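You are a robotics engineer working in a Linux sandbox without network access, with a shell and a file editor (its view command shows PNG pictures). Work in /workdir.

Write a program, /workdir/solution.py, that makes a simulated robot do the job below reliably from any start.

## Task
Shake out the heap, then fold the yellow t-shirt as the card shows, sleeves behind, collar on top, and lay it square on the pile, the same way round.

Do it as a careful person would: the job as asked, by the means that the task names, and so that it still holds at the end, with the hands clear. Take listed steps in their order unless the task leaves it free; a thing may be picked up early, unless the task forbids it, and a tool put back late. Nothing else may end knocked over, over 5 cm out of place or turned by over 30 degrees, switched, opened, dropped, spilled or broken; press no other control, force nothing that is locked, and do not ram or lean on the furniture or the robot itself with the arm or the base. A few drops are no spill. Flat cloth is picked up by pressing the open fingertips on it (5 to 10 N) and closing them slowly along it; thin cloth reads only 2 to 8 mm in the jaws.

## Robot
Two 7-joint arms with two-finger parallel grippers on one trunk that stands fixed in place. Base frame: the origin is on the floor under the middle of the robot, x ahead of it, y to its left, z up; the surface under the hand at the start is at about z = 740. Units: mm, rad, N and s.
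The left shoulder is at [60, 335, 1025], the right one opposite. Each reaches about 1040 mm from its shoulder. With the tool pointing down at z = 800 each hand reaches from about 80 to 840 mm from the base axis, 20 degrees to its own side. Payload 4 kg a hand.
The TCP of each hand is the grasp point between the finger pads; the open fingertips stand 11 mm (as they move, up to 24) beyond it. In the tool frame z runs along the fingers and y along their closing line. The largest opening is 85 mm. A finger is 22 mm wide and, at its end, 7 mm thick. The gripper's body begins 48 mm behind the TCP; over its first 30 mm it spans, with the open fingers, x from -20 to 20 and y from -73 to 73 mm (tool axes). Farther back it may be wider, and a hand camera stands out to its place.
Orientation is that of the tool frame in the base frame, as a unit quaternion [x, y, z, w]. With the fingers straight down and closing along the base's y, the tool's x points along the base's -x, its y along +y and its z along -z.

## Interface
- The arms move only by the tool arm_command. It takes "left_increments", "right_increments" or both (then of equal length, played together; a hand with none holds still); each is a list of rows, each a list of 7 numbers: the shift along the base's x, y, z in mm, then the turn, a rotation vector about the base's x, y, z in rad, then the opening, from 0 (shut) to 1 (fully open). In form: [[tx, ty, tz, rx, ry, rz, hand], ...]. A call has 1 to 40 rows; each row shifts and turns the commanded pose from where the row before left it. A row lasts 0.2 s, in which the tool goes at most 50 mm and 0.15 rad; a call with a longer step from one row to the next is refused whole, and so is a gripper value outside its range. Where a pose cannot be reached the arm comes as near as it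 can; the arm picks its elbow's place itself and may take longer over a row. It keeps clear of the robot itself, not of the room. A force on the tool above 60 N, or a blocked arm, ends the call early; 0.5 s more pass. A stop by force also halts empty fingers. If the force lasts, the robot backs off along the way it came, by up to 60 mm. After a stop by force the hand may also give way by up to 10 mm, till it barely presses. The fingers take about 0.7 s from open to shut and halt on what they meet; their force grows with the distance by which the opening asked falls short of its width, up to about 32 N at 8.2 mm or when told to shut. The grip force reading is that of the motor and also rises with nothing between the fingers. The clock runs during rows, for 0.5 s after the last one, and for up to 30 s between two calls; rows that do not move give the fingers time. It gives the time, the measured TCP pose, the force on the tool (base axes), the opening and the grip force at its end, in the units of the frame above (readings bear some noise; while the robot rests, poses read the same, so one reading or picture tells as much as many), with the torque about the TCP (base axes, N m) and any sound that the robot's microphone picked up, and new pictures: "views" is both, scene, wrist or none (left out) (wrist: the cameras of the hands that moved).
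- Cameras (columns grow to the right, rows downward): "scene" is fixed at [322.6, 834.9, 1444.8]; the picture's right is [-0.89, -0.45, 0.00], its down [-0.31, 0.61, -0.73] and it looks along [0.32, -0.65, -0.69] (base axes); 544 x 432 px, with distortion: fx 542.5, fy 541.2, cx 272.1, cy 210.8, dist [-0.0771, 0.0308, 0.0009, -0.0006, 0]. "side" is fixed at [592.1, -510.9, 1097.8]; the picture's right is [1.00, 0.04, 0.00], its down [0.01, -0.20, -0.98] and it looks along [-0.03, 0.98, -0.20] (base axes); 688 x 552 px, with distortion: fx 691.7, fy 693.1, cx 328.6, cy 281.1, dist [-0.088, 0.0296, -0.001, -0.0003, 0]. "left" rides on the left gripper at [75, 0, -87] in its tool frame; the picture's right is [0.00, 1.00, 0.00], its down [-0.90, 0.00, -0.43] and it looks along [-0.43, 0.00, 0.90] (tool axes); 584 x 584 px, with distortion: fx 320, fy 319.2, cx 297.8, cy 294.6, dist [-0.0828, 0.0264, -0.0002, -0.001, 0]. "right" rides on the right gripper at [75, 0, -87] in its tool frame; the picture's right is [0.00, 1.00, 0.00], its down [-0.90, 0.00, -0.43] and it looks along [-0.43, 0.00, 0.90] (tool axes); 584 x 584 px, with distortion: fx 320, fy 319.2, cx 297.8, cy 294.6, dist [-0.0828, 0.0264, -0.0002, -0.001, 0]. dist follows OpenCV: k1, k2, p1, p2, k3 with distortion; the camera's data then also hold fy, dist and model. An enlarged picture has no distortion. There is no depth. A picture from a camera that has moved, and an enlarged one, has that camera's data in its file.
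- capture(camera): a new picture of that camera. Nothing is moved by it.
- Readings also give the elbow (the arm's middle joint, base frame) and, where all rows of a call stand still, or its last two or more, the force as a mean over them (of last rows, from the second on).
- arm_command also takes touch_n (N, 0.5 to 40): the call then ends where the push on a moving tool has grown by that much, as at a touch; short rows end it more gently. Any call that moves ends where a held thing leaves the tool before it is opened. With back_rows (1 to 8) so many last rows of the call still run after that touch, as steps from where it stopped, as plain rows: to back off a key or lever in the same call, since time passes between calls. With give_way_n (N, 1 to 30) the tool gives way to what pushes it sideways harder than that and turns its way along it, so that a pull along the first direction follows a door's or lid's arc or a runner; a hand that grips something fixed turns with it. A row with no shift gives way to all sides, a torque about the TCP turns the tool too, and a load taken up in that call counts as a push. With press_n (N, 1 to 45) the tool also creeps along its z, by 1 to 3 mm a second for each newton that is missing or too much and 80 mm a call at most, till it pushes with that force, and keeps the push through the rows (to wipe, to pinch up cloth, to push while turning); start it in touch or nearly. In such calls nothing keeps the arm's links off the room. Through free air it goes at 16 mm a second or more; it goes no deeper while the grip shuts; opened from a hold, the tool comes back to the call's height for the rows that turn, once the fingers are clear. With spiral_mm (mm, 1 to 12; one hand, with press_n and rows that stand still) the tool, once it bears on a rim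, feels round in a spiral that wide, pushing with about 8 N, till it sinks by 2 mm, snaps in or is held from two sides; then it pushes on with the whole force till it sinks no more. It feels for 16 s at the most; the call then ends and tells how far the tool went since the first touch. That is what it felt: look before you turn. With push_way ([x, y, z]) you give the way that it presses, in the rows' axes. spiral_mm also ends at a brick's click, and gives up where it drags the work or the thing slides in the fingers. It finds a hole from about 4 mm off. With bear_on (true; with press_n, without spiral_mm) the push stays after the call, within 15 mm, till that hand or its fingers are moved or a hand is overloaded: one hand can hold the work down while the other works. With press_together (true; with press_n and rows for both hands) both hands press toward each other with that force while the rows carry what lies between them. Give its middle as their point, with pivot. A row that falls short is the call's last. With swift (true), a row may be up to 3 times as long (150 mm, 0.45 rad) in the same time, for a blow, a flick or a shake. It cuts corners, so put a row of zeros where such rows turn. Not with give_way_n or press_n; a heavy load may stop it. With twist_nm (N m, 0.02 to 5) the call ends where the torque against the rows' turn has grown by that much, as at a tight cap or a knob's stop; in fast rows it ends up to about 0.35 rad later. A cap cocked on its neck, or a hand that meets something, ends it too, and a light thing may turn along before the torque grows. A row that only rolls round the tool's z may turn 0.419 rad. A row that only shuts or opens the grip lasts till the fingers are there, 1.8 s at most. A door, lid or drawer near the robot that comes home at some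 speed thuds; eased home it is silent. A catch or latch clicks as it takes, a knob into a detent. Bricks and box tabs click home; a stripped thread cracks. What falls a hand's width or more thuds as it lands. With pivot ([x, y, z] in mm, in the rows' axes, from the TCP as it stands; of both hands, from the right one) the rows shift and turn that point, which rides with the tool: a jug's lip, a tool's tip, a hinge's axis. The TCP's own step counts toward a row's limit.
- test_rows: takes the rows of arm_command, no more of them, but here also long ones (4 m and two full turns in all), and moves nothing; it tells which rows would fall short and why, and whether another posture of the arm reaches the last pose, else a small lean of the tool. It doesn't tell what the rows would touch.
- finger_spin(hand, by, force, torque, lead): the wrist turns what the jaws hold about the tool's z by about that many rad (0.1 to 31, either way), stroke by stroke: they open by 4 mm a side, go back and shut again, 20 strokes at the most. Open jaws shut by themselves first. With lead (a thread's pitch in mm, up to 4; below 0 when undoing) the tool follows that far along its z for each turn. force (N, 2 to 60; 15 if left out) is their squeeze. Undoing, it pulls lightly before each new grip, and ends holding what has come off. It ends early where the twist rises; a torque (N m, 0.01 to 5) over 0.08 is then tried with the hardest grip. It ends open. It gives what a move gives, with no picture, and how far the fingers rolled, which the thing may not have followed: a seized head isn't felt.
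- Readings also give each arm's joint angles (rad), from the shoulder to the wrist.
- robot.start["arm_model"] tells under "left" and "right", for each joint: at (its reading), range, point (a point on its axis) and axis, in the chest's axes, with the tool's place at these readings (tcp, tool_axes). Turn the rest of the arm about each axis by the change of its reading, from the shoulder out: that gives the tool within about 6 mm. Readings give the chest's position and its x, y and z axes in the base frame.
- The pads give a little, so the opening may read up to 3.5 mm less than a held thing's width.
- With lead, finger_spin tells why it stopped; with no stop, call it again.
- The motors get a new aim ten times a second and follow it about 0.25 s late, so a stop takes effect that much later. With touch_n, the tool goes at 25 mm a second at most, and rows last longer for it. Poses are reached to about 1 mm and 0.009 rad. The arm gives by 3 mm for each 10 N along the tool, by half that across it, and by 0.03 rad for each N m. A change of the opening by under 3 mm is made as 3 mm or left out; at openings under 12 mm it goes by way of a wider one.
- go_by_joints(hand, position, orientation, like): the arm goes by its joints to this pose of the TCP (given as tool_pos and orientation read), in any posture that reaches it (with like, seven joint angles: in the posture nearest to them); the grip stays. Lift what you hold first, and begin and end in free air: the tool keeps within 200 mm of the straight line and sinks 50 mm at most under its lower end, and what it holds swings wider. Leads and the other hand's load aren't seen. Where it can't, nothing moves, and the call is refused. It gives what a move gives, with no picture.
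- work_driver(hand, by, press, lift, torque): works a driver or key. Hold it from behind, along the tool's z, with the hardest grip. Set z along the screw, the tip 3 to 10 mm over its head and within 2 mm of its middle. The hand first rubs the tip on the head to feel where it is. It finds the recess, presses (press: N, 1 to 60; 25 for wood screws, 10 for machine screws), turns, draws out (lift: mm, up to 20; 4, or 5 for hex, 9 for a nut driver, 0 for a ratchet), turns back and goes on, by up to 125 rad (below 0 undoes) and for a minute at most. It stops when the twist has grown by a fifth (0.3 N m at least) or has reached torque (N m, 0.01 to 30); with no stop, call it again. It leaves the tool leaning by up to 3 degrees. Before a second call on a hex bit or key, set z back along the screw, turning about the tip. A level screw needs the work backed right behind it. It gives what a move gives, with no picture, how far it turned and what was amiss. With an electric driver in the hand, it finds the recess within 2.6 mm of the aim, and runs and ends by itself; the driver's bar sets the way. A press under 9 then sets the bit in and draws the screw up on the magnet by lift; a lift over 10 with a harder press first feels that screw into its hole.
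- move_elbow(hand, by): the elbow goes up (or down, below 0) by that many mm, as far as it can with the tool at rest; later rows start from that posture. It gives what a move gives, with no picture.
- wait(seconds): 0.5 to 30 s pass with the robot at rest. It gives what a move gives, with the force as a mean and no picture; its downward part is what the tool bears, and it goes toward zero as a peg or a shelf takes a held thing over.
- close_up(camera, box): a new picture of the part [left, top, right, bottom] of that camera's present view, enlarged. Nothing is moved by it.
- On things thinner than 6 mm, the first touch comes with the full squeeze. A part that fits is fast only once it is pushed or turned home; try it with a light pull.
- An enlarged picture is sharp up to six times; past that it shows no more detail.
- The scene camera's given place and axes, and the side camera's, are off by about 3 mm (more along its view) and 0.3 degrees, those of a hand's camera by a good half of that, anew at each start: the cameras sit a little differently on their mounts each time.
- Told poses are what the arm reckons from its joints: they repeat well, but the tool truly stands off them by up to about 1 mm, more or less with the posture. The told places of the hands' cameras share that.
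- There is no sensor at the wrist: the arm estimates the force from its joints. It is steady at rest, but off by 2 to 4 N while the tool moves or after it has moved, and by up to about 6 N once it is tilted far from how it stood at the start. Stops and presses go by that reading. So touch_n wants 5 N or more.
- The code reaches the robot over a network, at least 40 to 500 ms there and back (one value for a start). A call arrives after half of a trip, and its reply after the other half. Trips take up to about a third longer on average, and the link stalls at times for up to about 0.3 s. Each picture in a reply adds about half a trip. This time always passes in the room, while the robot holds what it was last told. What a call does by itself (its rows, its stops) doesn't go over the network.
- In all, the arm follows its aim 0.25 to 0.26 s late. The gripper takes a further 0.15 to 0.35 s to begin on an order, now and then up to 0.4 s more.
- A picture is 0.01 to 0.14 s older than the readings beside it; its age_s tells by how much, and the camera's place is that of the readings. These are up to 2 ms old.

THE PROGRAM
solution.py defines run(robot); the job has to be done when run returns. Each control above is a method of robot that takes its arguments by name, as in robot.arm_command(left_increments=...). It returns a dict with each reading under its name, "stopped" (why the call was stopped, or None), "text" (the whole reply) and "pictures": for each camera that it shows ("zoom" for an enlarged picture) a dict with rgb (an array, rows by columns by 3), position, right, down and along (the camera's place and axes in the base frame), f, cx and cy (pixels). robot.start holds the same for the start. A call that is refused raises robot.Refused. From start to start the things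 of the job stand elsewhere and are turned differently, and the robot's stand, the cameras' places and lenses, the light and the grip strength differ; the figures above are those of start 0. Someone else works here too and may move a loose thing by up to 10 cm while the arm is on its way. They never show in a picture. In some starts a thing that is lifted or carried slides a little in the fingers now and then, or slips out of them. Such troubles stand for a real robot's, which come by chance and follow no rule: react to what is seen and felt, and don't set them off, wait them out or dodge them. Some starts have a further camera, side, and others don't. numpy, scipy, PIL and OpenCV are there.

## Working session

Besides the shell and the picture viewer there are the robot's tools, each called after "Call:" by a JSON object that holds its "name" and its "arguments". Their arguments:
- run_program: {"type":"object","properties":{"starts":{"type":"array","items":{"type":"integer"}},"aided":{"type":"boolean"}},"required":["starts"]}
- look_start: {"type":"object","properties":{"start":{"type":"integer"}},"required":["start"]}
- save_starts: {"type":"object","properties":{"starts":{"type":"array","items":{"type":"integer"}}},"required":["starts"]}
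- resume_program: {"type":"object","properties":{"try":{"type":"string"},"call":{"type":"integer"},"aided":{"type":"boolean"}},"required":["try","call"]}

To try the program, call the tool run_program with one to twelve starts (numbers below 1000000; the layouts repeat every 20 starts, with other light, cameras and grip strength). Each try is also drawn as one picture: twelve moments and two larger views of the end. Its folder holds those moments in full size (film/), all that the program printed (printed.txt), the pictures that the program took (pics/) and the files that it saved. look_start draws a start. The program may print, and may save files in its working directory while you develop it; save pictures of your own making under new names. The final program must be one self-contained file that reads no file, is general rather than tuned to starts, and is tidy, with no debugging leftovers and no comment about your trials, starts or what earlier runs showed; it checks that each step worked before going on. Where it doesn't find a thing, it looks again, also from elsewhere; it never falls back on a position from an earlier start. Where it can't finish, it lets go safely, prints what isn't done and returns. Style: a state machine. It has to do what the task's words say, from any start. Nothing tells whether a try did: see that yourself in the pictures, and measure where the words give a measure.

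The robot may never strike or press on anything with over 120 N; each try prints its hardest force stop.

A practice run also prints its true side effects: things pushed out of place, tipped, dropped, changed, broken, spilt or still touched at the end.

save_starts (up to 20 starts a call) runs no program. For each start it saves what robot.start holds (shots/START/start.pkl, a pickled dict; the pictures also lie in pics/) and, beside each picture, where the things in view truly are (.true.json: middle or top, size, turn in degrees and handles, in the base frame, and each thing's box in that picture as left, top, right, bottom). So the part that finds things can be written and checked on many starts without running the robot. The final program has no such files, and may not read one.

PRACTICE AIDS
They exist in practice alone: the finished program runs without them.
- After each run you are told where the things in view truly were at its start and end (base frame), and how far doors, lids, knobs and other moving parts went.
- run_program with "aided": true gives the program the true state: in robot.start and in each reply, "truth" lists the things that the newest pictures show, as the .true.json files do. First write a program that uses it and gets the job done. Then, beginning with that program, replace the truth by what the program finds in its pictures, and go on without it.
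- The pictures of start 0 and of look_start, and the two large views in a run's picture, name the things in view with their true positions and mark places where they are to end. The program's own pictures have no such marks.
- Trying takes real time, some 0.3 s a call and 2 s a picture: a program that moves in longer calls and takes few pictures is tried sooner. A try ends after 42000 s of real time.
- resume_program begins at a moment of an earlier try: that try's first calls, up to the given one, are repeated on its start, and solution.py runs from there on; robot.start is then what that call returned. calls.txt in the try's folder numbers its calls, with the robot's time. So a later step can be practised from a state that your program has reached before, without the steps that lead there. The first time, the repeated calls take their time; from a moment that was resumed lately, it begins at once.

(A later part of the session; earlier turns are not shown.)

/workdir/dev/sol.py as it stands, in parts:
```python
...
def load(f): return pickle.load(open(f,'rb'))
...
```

```bash
cd /workdir && python3 - <<'E'
import pickle
s=pickle.load(open('shots/0/start.pkl','rb'))
for h in('left','right'):
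    print(h)
    m=s['arm_model'][h]
    for k,v in m.items(): print(k,v)
E
cat dev/w.py; cat dev/raw.py
```

```text
left
at [0.01676, 0.3187, 0.63006, 1.43693, -0.18692, 1.44601, -2.52951]
range [[-3.05433, 3.05433], [-2.19911, 2.19911], [-3.05433, 3.05433], [0.03491, 2.53073], [-3.05433, 3.05433], [-2.04204, 2.04204], [-3.05433, 3.05433]]
point [[60.0, 330.0, -128.4], [60.1, 335.4, 0.0], [126.1, 340.6, 199.8], [195.5, 334.3, 398.4], [368.2, 448.0, 371.4], [454.3, 508.3, 358.2], [454.4, 508.2, 190.8]]
axis [[0.0, 0.0, -1.0], [0.0168, 0.9999, 0.0], [0.3132, -0.0053, 0.9497], [-0.5459, 0.8173, 0.1846], [0.812, 0.5704, -0.1241], [-0.5748, 0.8183, 0.0002], [0.0002, 0.0004, -1.0]]
slides [False, False, False, False, False, False, False]
tcp [454.5, 508.3, 48.7]
tool_axes [[-1.0, -0.0002, -0.0002], [-0.0002, 1.0, 0.0004], [0.0002, 0.0004, -1.0]]
right
at [0.85905, 0.41015, 0.01361, 1.30568, -0.00576, 1.42576, 2.29563]
range [[-3.05433, 3.05433], [-2.19911, 2.19911], [-3.05433, 3.05433], [0.03491, 2.53073], [-3.05433, 3.05433], [-2.04204, 2.04204], [-3.05433, 3.05433]]
point [[60.0, -330.0, -128.4], [64.1, -333.5, 0.0], [123.7, -274.2, 192.9], [173.7, -206.4, 385.8], [305.7, -47.8, 355.7], [375.1, 30.7, 340.4], [375.0, 30.9, 172.9]]
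axis [[0.0, 0.0, 1.0], [-0.7572, 0.6532, 0.0], [-0.2605, -0.3019, -0.9171], [-0.7489, 0.6626, -0.0054], [-0.6563, -0.7406, 0.1445], [-0.7484, 0.6632, 0.0002], [0.0001, -0.0002, 1.0]]
slides [False, False, False, False, False, False, False]
tcp [375.0, 30.9, 30.9]
tool_axes [[-1.0, 0.0002, 0.0001], [0.0002, 1.0, 0.0002], [-0.0001, 0.0002, -1.0]]
# python3 dev/w.py RUN ks pattern:index:z[,pattern:index:z..] out cols halfx halfy scale  -> views centred on the yellow cloth
import sys,glob,pickle; sys.path.insert(0,'/workdir/dev'); import ov,numpy as np,cv2
a=sys.argv; run,ks,pats,out,cols=a[1:6]; hx,hy,s=int(a[6]),int(a[7]),float(a[8]); ims=[]
for k in ks.split(','):
    for pt in pats.split(','):
        p,i,z=pt.split(':'); fs=sorted(glob.glob(f'/workdir/runs/{run}_start{k}/*{p}.pkl')); i=int(i); z=float(z)
        if not -len(fs)<=i<len(fs): ims.append(np.zeros((10,10,3),np.uint8)); continue
        P=pickle.load(open(fs[i],'rb')); im=ov.ortho(P,250,900,-250,750,.25,z).astype(float); r,g,b=np.moveaxis(im,-1,0)
        m=((g-b)/np.maximum(r-b,10)>.68)&((r-b)/np.maximum(r,20)>.4)&(r>40); m=cv2.morphologyEx(m.astype(np.uint8),cv2.MORPH_OPEN,np.ones((3,3)))
        q=np.argwhere(m); c=(q.min(0)+q.max(0))/2 if len(q) else np.array([80,90]); cx,cy=int(900-c[0]*4),int(750-c[1]*4)
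        ims.append(ov.view(fs[i],(cx-hx,cx+hx,cy-hy,cy+hy),s,z))
ov.grid(ims,int(cols),out)
# python3 dev/raw.py RUN ks pattern:index[:l,t,r,b];... out cols size
import sys,glob,pickle,numpy as np,cv2,os; sys.path.insert(0,'/workdir/dev'); import ov
a=sys.argv; run,ks,pats,out,cols,S=a[1:7]; S=int(S); ims=[]
for k in ks.split(','):
    for pt in pats.split(';'):
        q=pt.split(':'); fs=sorted(glob.glob(f'/workdir/runs/{run}_start{k}/*{q[0]}.pkl')); i=int(q[1])
        if not -len(fs)<=i<len(fs): ims.append(np.zeros((10,10,3),np.uint8)); continue
        im=pickle.load(open(fs[i],'rb'))['rgb'][...,::-1]
        if len(q)>2: l,t,r,b=map(int,q[2].split(',')); im=im[t:b,l:r]
        im=cv2.resize(np.ascontiguousarray(im),None,fx=S/max(im.shape[:2]),fy=S/max(im.shape[:2]),interpolation=cv2.INTER_CUBIC)
        im=np.clip(im*(225/np.percentile(im,98)),0,255).astype(np.uint8)
        cv2.putText(im,k+' '+os.path.basename(fs[i])[:-4],(4,14),0,.5,(255,255,255),1); ims.append(im)
ov.grid(ims,int(cols),out)
```

```bash
cd /workdir && python3 dev/w.py 013 76,77,64,79,61,71 "assess_leftzoom:-1:742,fold_corner_leftzoom:0:746,fold_sleeve_leftzoom:0:746,fold_corner_leftzoom:-1:746,fold_sleeve_leftzoom:-1:746" out/a.png 5 250 250 0.62 && python3 dev/w.py 013 61,63,76,71 "fold_hem_leftzoom:-1:754,inspect_rightzoom:0:816" out/b.png 4 150 150 1.2
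```

```text
(no output)
```

View /workdir/out/a.png

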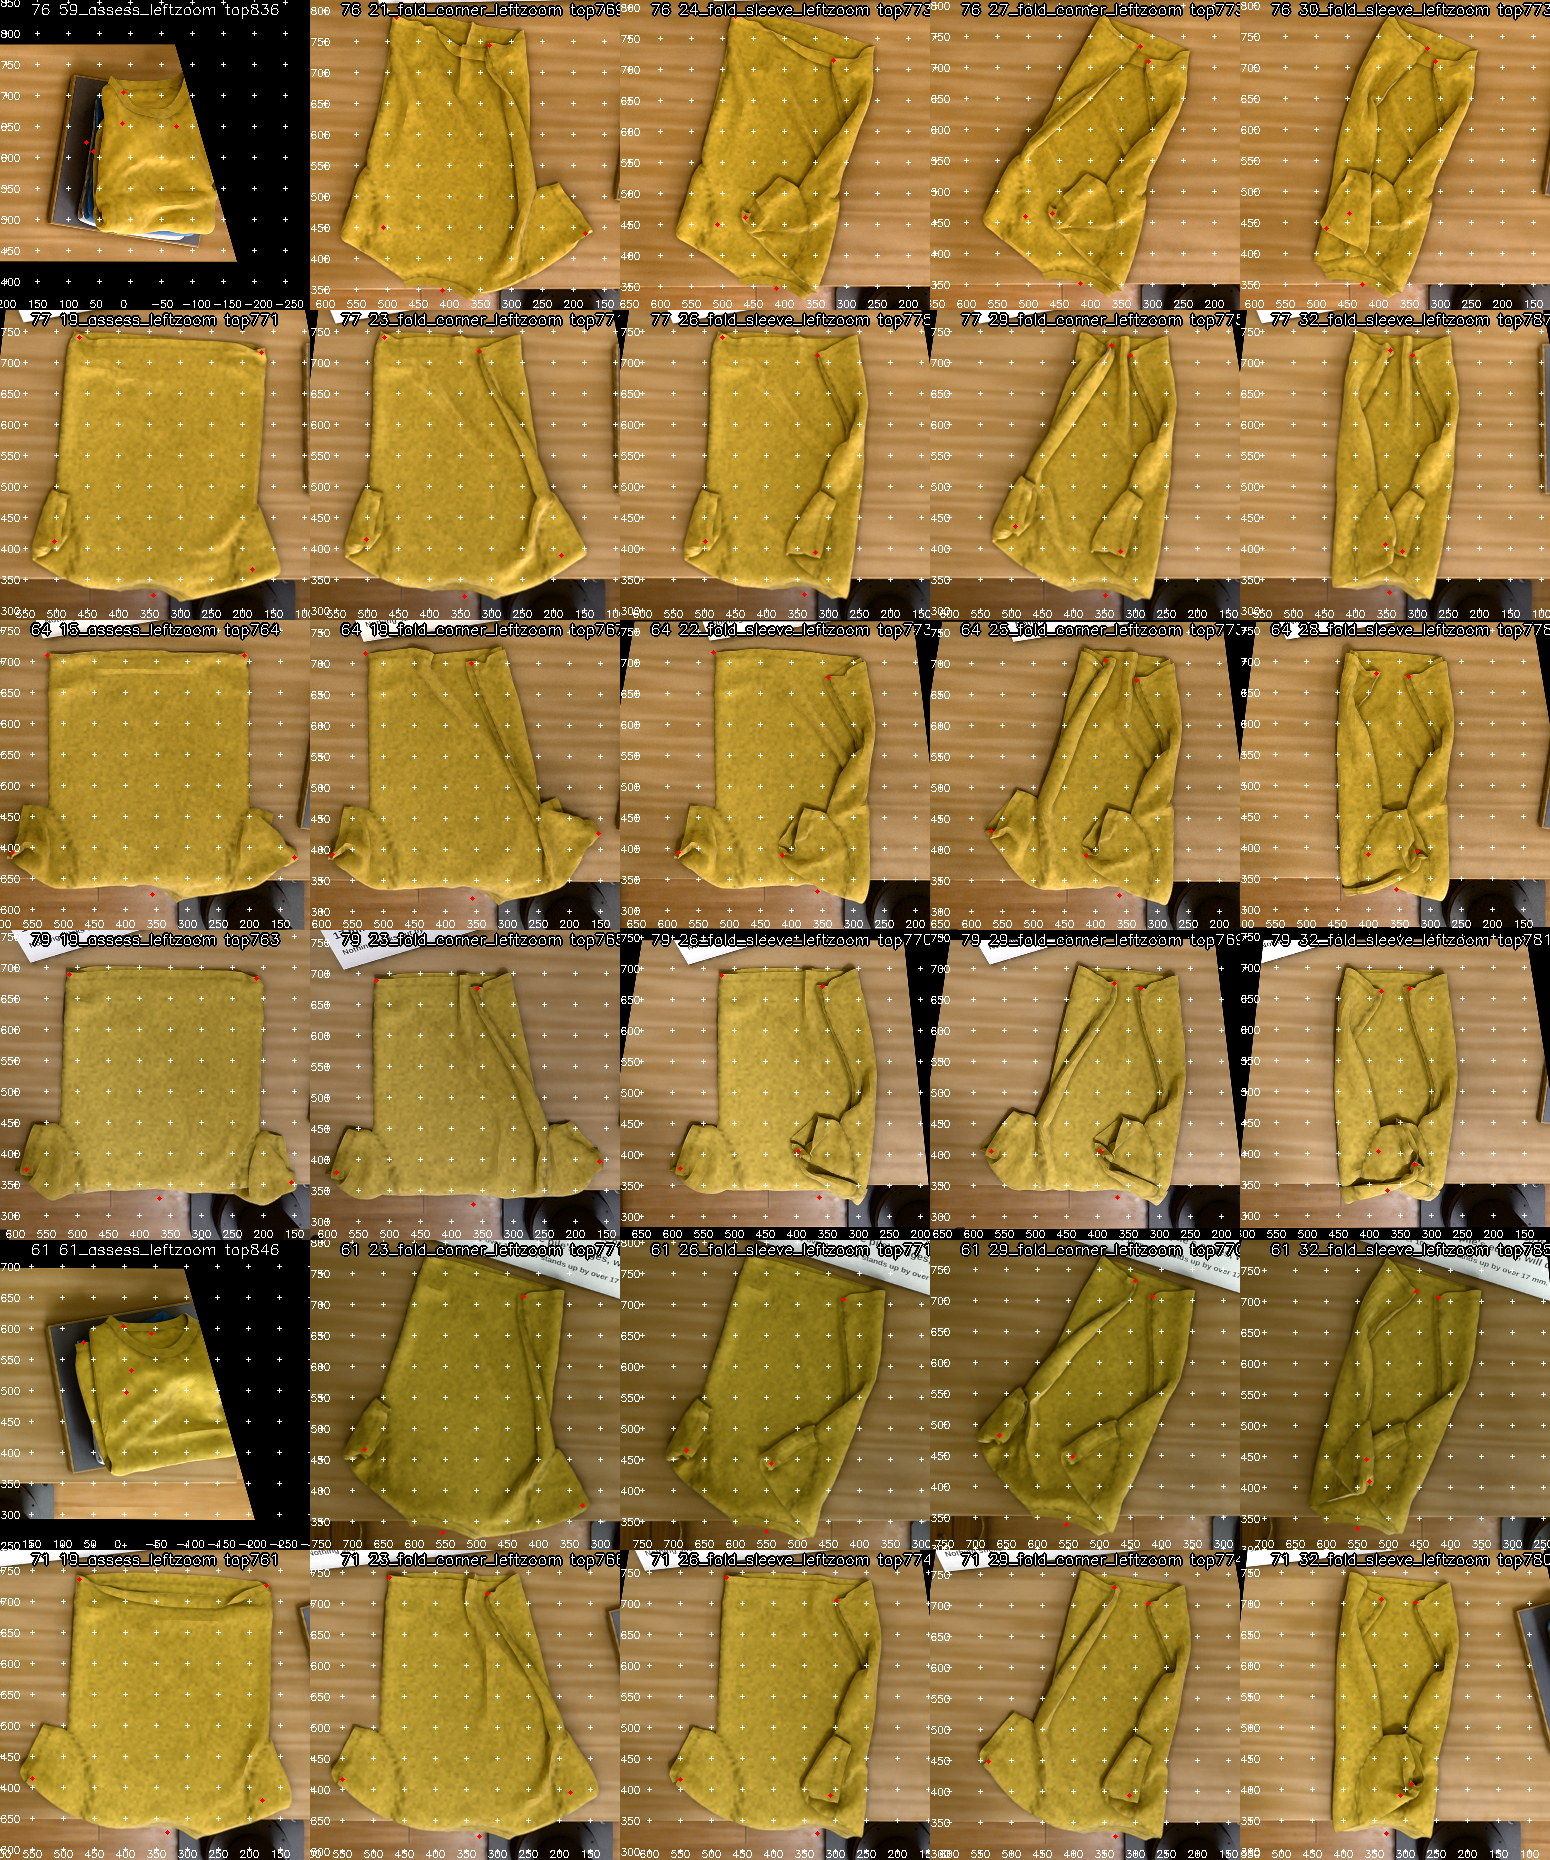

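View /workdir/out/b.png

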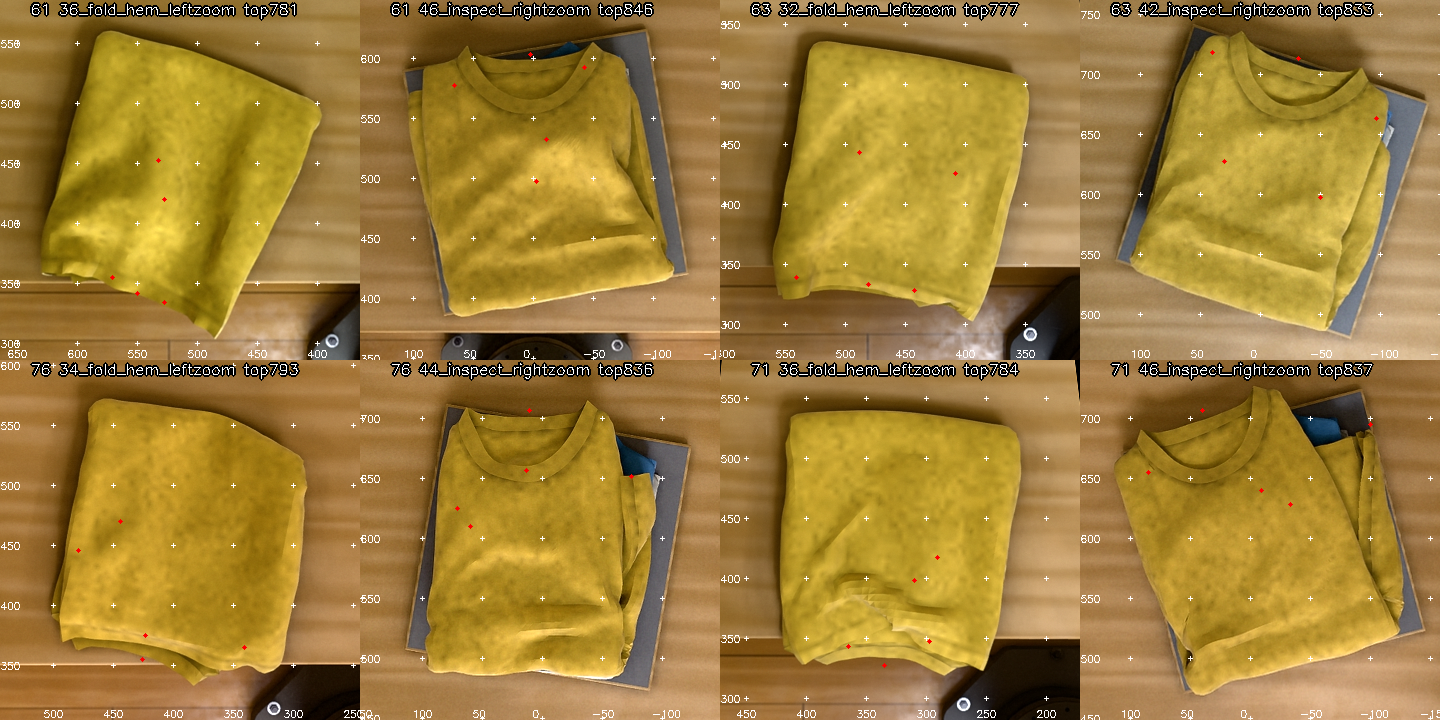

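```bash
cd /workdir && ls runs/012_start40; sed -n '/def fold_side/,/def fold_hem/p' src_012/d_job.py; grep -n "SIDE_\|CORNER_\|HALF_WIDTH\|SLEEVE_GRIP" src_012/d_job.py | head -12; sed -n 1,20p dev/exp8.py
```

```text
01_survey_left.pkl
02_survey_right.pkl
03_survey_right.pkl
04_survey_rightzoom.pkl
05_survey_right.pkl
06_survey_rightzoom.pkl
07_assess_left.pkl
08_assess_left.pkl
09_assess_leftzoom.pkl
10_assess_left.pkl
11_assess_left.pkl
12_assess_leftzoom.pkl
13_assess_left.pkl
14_assess_left.pkl
15_assess_leftzoom.pkl
16_assess_left.pkl
17_fold_sleeve_left.pkl
18_fold_sleeve_left.pkl
19_fold_sleeve_leftzoom.pkl
20_fold_sleeve_left.pkl
21_fold_sleeve_left.pkl
22_fold_sleeve_leftzoom.pkl
23_fold_corner_left.pkl
24_fold_corner_left.pkl
25_fold_corner_leftzoom.pkl
26_fold_corner_left.pkl
27_fold_corner_left.pkl
28_fold_corner_leftzoom.pkl
29_fold_hem_left.pkl
30_fold_hem_side.pkl
31_fold_hem_left.pkl
32_fold_hem_left.pkl
33_fold_hem_leftzoom.pkl
34_turn_over_right.pkl
35_turn_over_right.pkl
36_turn_over_rightzoom.pkl
37_turn_over_right.pkl
38_turn_over_rightzoom.pkl
39_turn_over_left.pkl
40_turn_over_scene.pkl
41_turn_over_side.pkl
42_turn_over_left.pkl
43_turn_over_side.pkl
44_inspect_right.pkl
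45_inspect_rightzoom.pkl
46_inspect_right.pkl
47_inspect_rightzoom.pkl
48_straighten_left.pkl
49_straighten_side.pkl
50_inspect_right.pkl
51_inspect_rightzoom.pkl
52_inspect_right.pkl
53_inspect_rightzoom.pkl
calls.txt
film
film.png
log.txt
pics
printed.txt
solution.py
42:    SLEEVE_GRIP = (32.0, 10.0)
43:    CORNER_GRIP = (28.0, 8.0)
51:    HALF_WIDTH = {-1: 86.0, 1: 84.0}
52:    SIDE_APEX = (0.42, 1.0)
53:    SIDE_RELEASE = 40.0
54:    SIDE_GIVE = 7.0
55:    CORNER_TURN, CORNER_OVER, CORNER_SHORT = 45.0, {-1: 18.0, 1: 10.0}, 16.0
56:    CORNER_RELEASE = (15.0, 26.0)
405:        opening, inset = self.grip(self.SLEEVE_GRIP)
414:        fold = np.clip(seam - SHIRT_WIDTH / 2, -25, 25) + self.HALF_WIDTH[side]
415:        radius = side * top.local(point)[1] - fold - self.SIDE_GIVE
416:        share, rise = self.SIDE_APEX
NARROW=dict(PACKET_SPACING=84,PACKET_TILTS=(-18,30)); DIAG=dict(HEM_DIAGONAL=True,HEM_GRIP=(32,12))
VAR={ # layout: overrides
 0:dict(NUDGE=(0,15,0)),
 2:dict(**NARROW,**DIAG,NUDGE=(-15,0,0)),
 4:dict(PACKET_TOE=12),
 7:dict(PACKET_GRIP=(46,14),**DIAG,RESPREAD=True),
 8:dict(PACKET_GRIP=(46,14),**NARROW,HEM_KEEP=False,NUDGE=(12,0,0)),
 12:dict(PACKET_GRIP=(64,18),PACKET_SPACING=120,PILE_RELEASE=(26,36,4),**DIAG,RESPREAD=True),
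 1:dict(HEM_KEEP=False,STRIP_SPACING=112,NUDGE=(0,0,6)),
 5:dict(PACKET_GRIP=(46,14),PACKET_TOE=15,NUDGE=(0,-15,0)),
 9:dict(HALF_WIDTH={-1:82,1:80}),
 11:dict(**NARROW,PACKET_GRIP=(56,10),STRIP_SPACING=88),
 18:dict(PACKET_GRIP=(50,22),PILE_LEAN=42,PILE_RELEASE=(22,30,4)),
 19:dict(HALF_WIDTH={-1:90,1:86}),
}
class Exp(Job):
    MAX_VISITS={State.SHAKE:2,State.SPREAD:3,State.LEFT_SLEEVE:4,State.TURN_OVER:3}
    NUDGE=(0,0,0); RESPREAD=False; nudged=False
    def __init__(self,robot):
        Job.__init__(self,robot); A=self.arms; p0,l0=A.pinch,A.let_go
```

```bash
cd /workdir && sed -n '/def fold_sleeve/,/def fold_hem/p' src_012/d_job.py; ls -d runs/012_start*; python3 dev/w.py 012 40,41,42,44,45,47 "assess_leftzoom:-1:742,fold_sleeve_leftzoom:0:746,fold_sleeve_leftzoom:-1:746,fold_corner_leftzoom:0:746,fold_corner_leftzoom:-1:746" out/a.png 5 250 250 0.62;  python3 dev/w.py 012 48,49,51,52,58,59 "assess_leftzoom:-1:742,fold_sleeve_leftzoom:0:746,fold_sleeve_leftzoom:-1:746,fold_corner_leftzoom:0:746,fold_corner_leftzoom:-1:746" out/b.png 5 250 250 0.62
```

```text
    def fold_sleeve(self, side):
        """Carry that side's sleeve across; the side follows it most of the way to the hem."""
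        arms, top = self.arms, self.top
        out = top.left * side
        opening, inset = self.grip(self.SLEEVE_GRIP)
        board = Box(self.pile.origin, self.pile.angle, 250, 250)
        outline = self.cloth.rounded(10)
        outline = outline[(top.local(outline)[0] < 200) & (outline[:, 0] > self.edge + 25)]
        point = outline[np.argmax(outline @ out)] - out * inset
        while board.distance(point + out * opening / 2) < 18:
            point -= out * 3
        arms.pinch({"left": pinch_pose("left", point, TABLE, top.angle)}, opening)
        seam = side * np.median(self.cloth.sides(top, np.arange(200.0, 251.0, 10.0))[:, max(side, 0)])
        fold = np.clip(seam - SHIRT_WIDTH / 2, -25, 25) + self.HALF_WIDTH[side]
        radius = side * top.local(point)[1] - fold - self.SIDE_GIVE
        share, rise = self.SIDE_APEX
        path = ((0.3 * share, 0.65 * rise * radius), (share, rise * radius), (1, self.SIDE_RELEASE))
        arms.move(*(Way({"left": pose(point - out * 2 * radius * part, TABLE + z, top.angle)}, step=28)
                    for part, z in path))
        arms.check_hold(["left"])
        arms.let_go(["left"], opening)
        return self.check_sleeve(side)

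    def check_sleeve(self, side):
        if side < 0:
            right = -np.median(self.look().sides(self.top, UPPER_HALF)[:, 0])
            if abs(right - FOLDED_WIDTH / 2) > 45:
                raise Trouble("the right side didn't fold in")
            return State.LEFT_SLEEVE
        self.look_at_strip()
        if abs(self.strip_width() - FOLDED_WIDTH) > 60:
            raise Trouble("the left side didn't fold in")
        return State.RIGHT_CORNER

    def look_at_strip(self):
        """Look again, and centre the frame on the upper half of the folded strip."""
        slope, shift = np.polyfit(UPPER_HALF, self.look().sides(self.top, UPPER_HALF).mean(1), 1)
        self.top = Frame(self.top.at(0, shift), self.top.angle + math.degrees(math.atan(slope)))

    def strip_width(self):
        return float(np.median(np.ptp(self.cloth.sides(self.top, UPPER_HALF), axis=1)))

    def fold_corner(self, side):
        arms, top = self.arms, self.top
        following = State.LEFT_CORNER if side < 0 else State.FOLD_HEM
        out = top.left * side
        outline = self.cloth.rounded(6)
        outline = outline[top.local(outline)[0] > 280]
        tip = outline[np.argmax(outline @ (out + 0.2 * top.ahead))]
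        width, reach = self.strip_width(), side * top.local(tip)[1]
        if reach < width / 2 + 10:
            return following
        opening, inset = self.grip(self.CORNER_GRIP)
        arms.pinch({"left": pinch_pose("left", tip - out * inset, TABLE, top.angle, 28)}, opening)
        length = self.cloth.ends(top, 0, 40)[1]
        across = width - min(reach + 20, SHIRT_WIDTH / 2) + inset + opening / 2 + 2 - self.CORNER_OVER[side]
        height, sweep = self.CORNER_RELEASE
        goal = pose(top.at(length - self.CORNER_SHORT, side * across), TABLE + height,
                    top.angle + side * self.CORNER_TURN, top.ahead * 22 + out * 35)
        arms.move(*self.arc({"left": goal}, 48, 8))
        arms.let_go(["left"], opening, -out * sweep)
        self.look_at_strip()
        return following

    def fold_hem(self):
runs/012_start40
runs/012_start41
runs/012_start42
runs/012_start44
runs/012_start45
runs/012_start47
runs/012_start48
runs/012_start49
runs/012_start51
runs/012_start52
runs/012_start58
runs/012_start59
```

View /workdir/out/a.png

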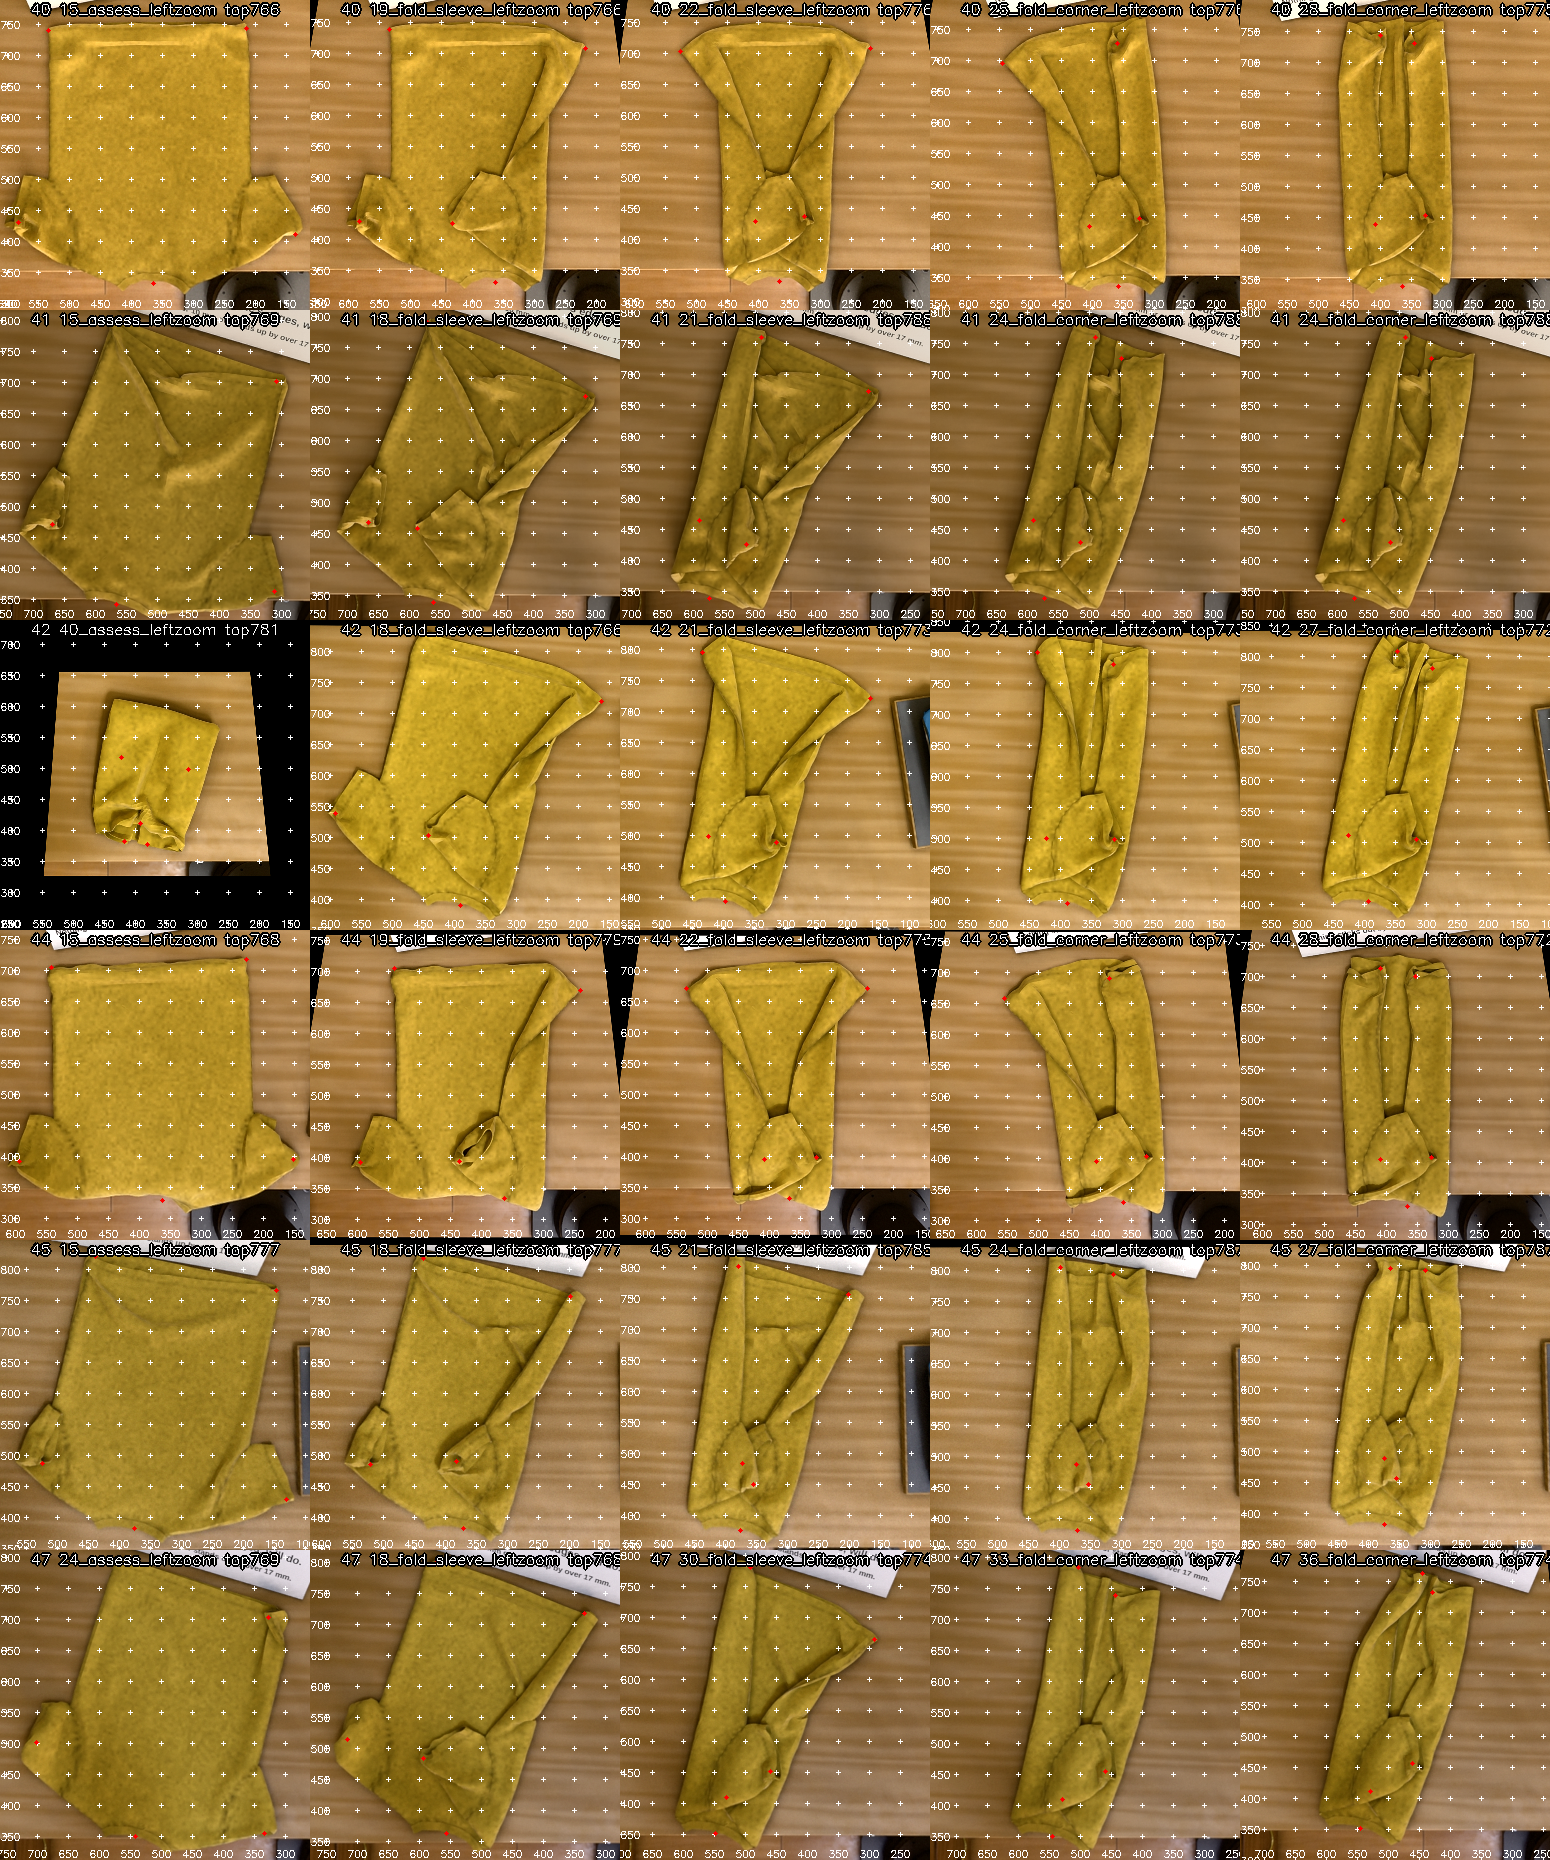

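View /workdir/out/b.png

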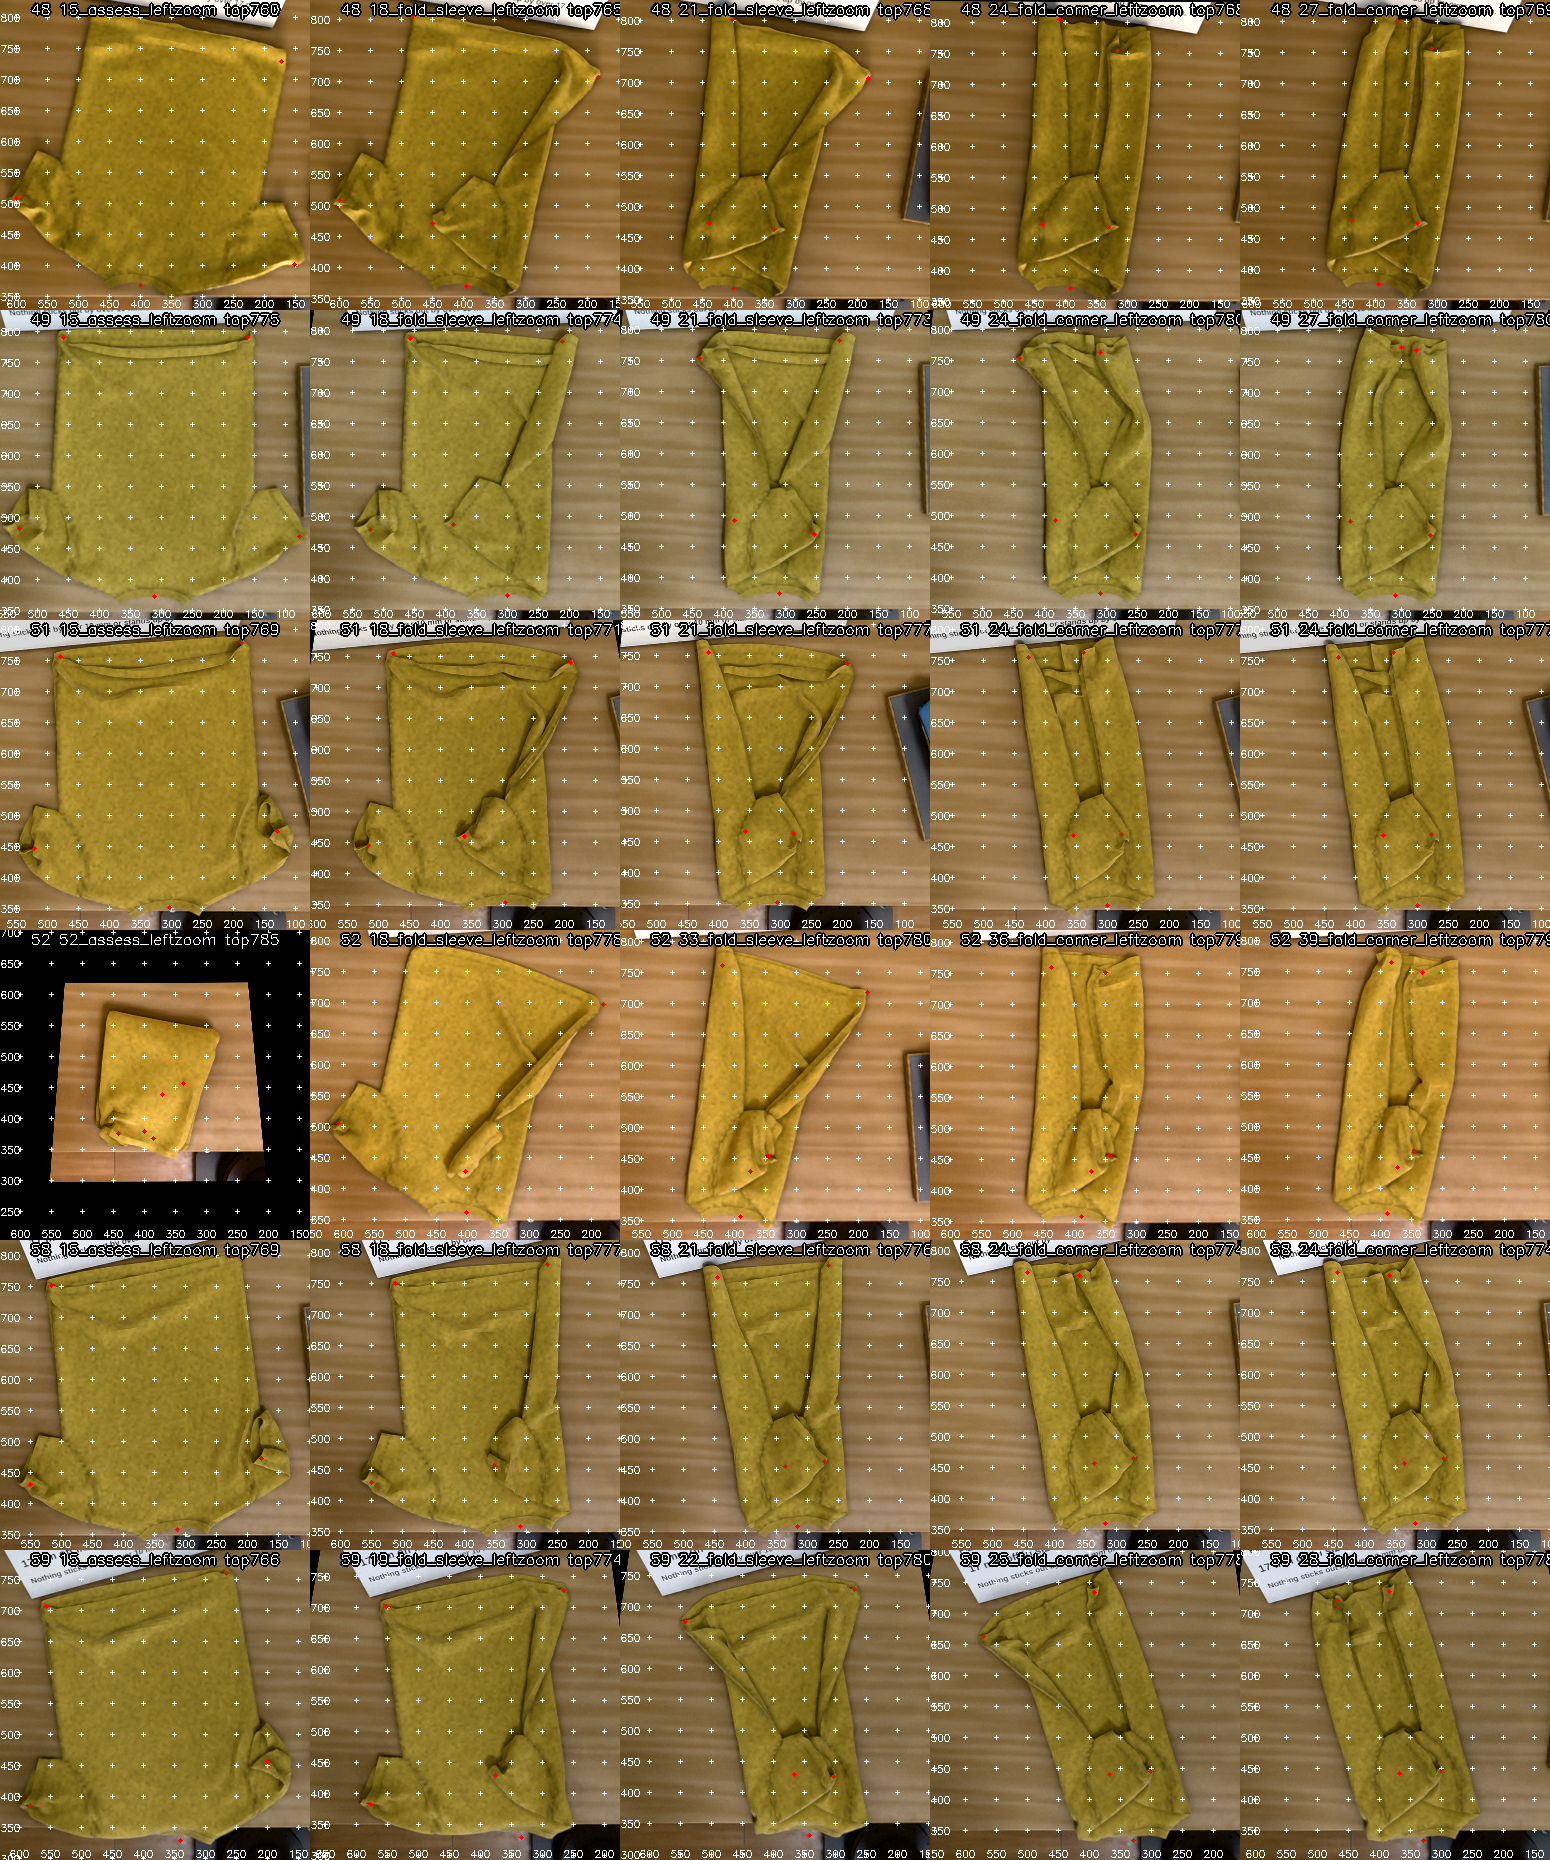

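```bash
cd /workdir && ls runs/013_start71 runs/013_start76 runs/013_start63 | grep turn_over; python3 dev/raw.py 013 71,76,63,61 "turn_over_scene:0:150,50,450,350;turn_over_side:0;turn_over_side:1" out/a.png 3 500; python3 dev/w.py 012 40,41,44,45,47,48,49,51,58,59 "fold_hem_leftzoom:-1:754,inspect_rightzoom:0:816" out/b.png 6 150 150 0.85
```

```text
33_turn_over_right.pkl
34_turn_over_right.pkl
35_turn_over_rightzoom.pkl
36_turn_over_right.pkl
37_turn_over_rightzoom.pkl
38_turn_over_scene.pkl
39_turn_over_side.pkl
40_turn_over_side.pkl
37_turn_over_right.pkl
38_turn_over_right.pkl
39_turn_over_rightzoom.pkl
40_turn_over_right.pkl
41_turn_over_rightzoom.pkl
42_turn_over_scene.pkl
43_turn_over_side.pkl
44_turn_over_side.pkl
35_turn_over_right.pkl
36_turn_over_right.pkl
37_turn_over_rightzoom.pkl
38_turn_over_right.pkl
39_turn_over_rightzoom.pkl
40_turn_over_scene.pkl
41_turn_over_side.pkl
42_turn_over_side.pkl
```

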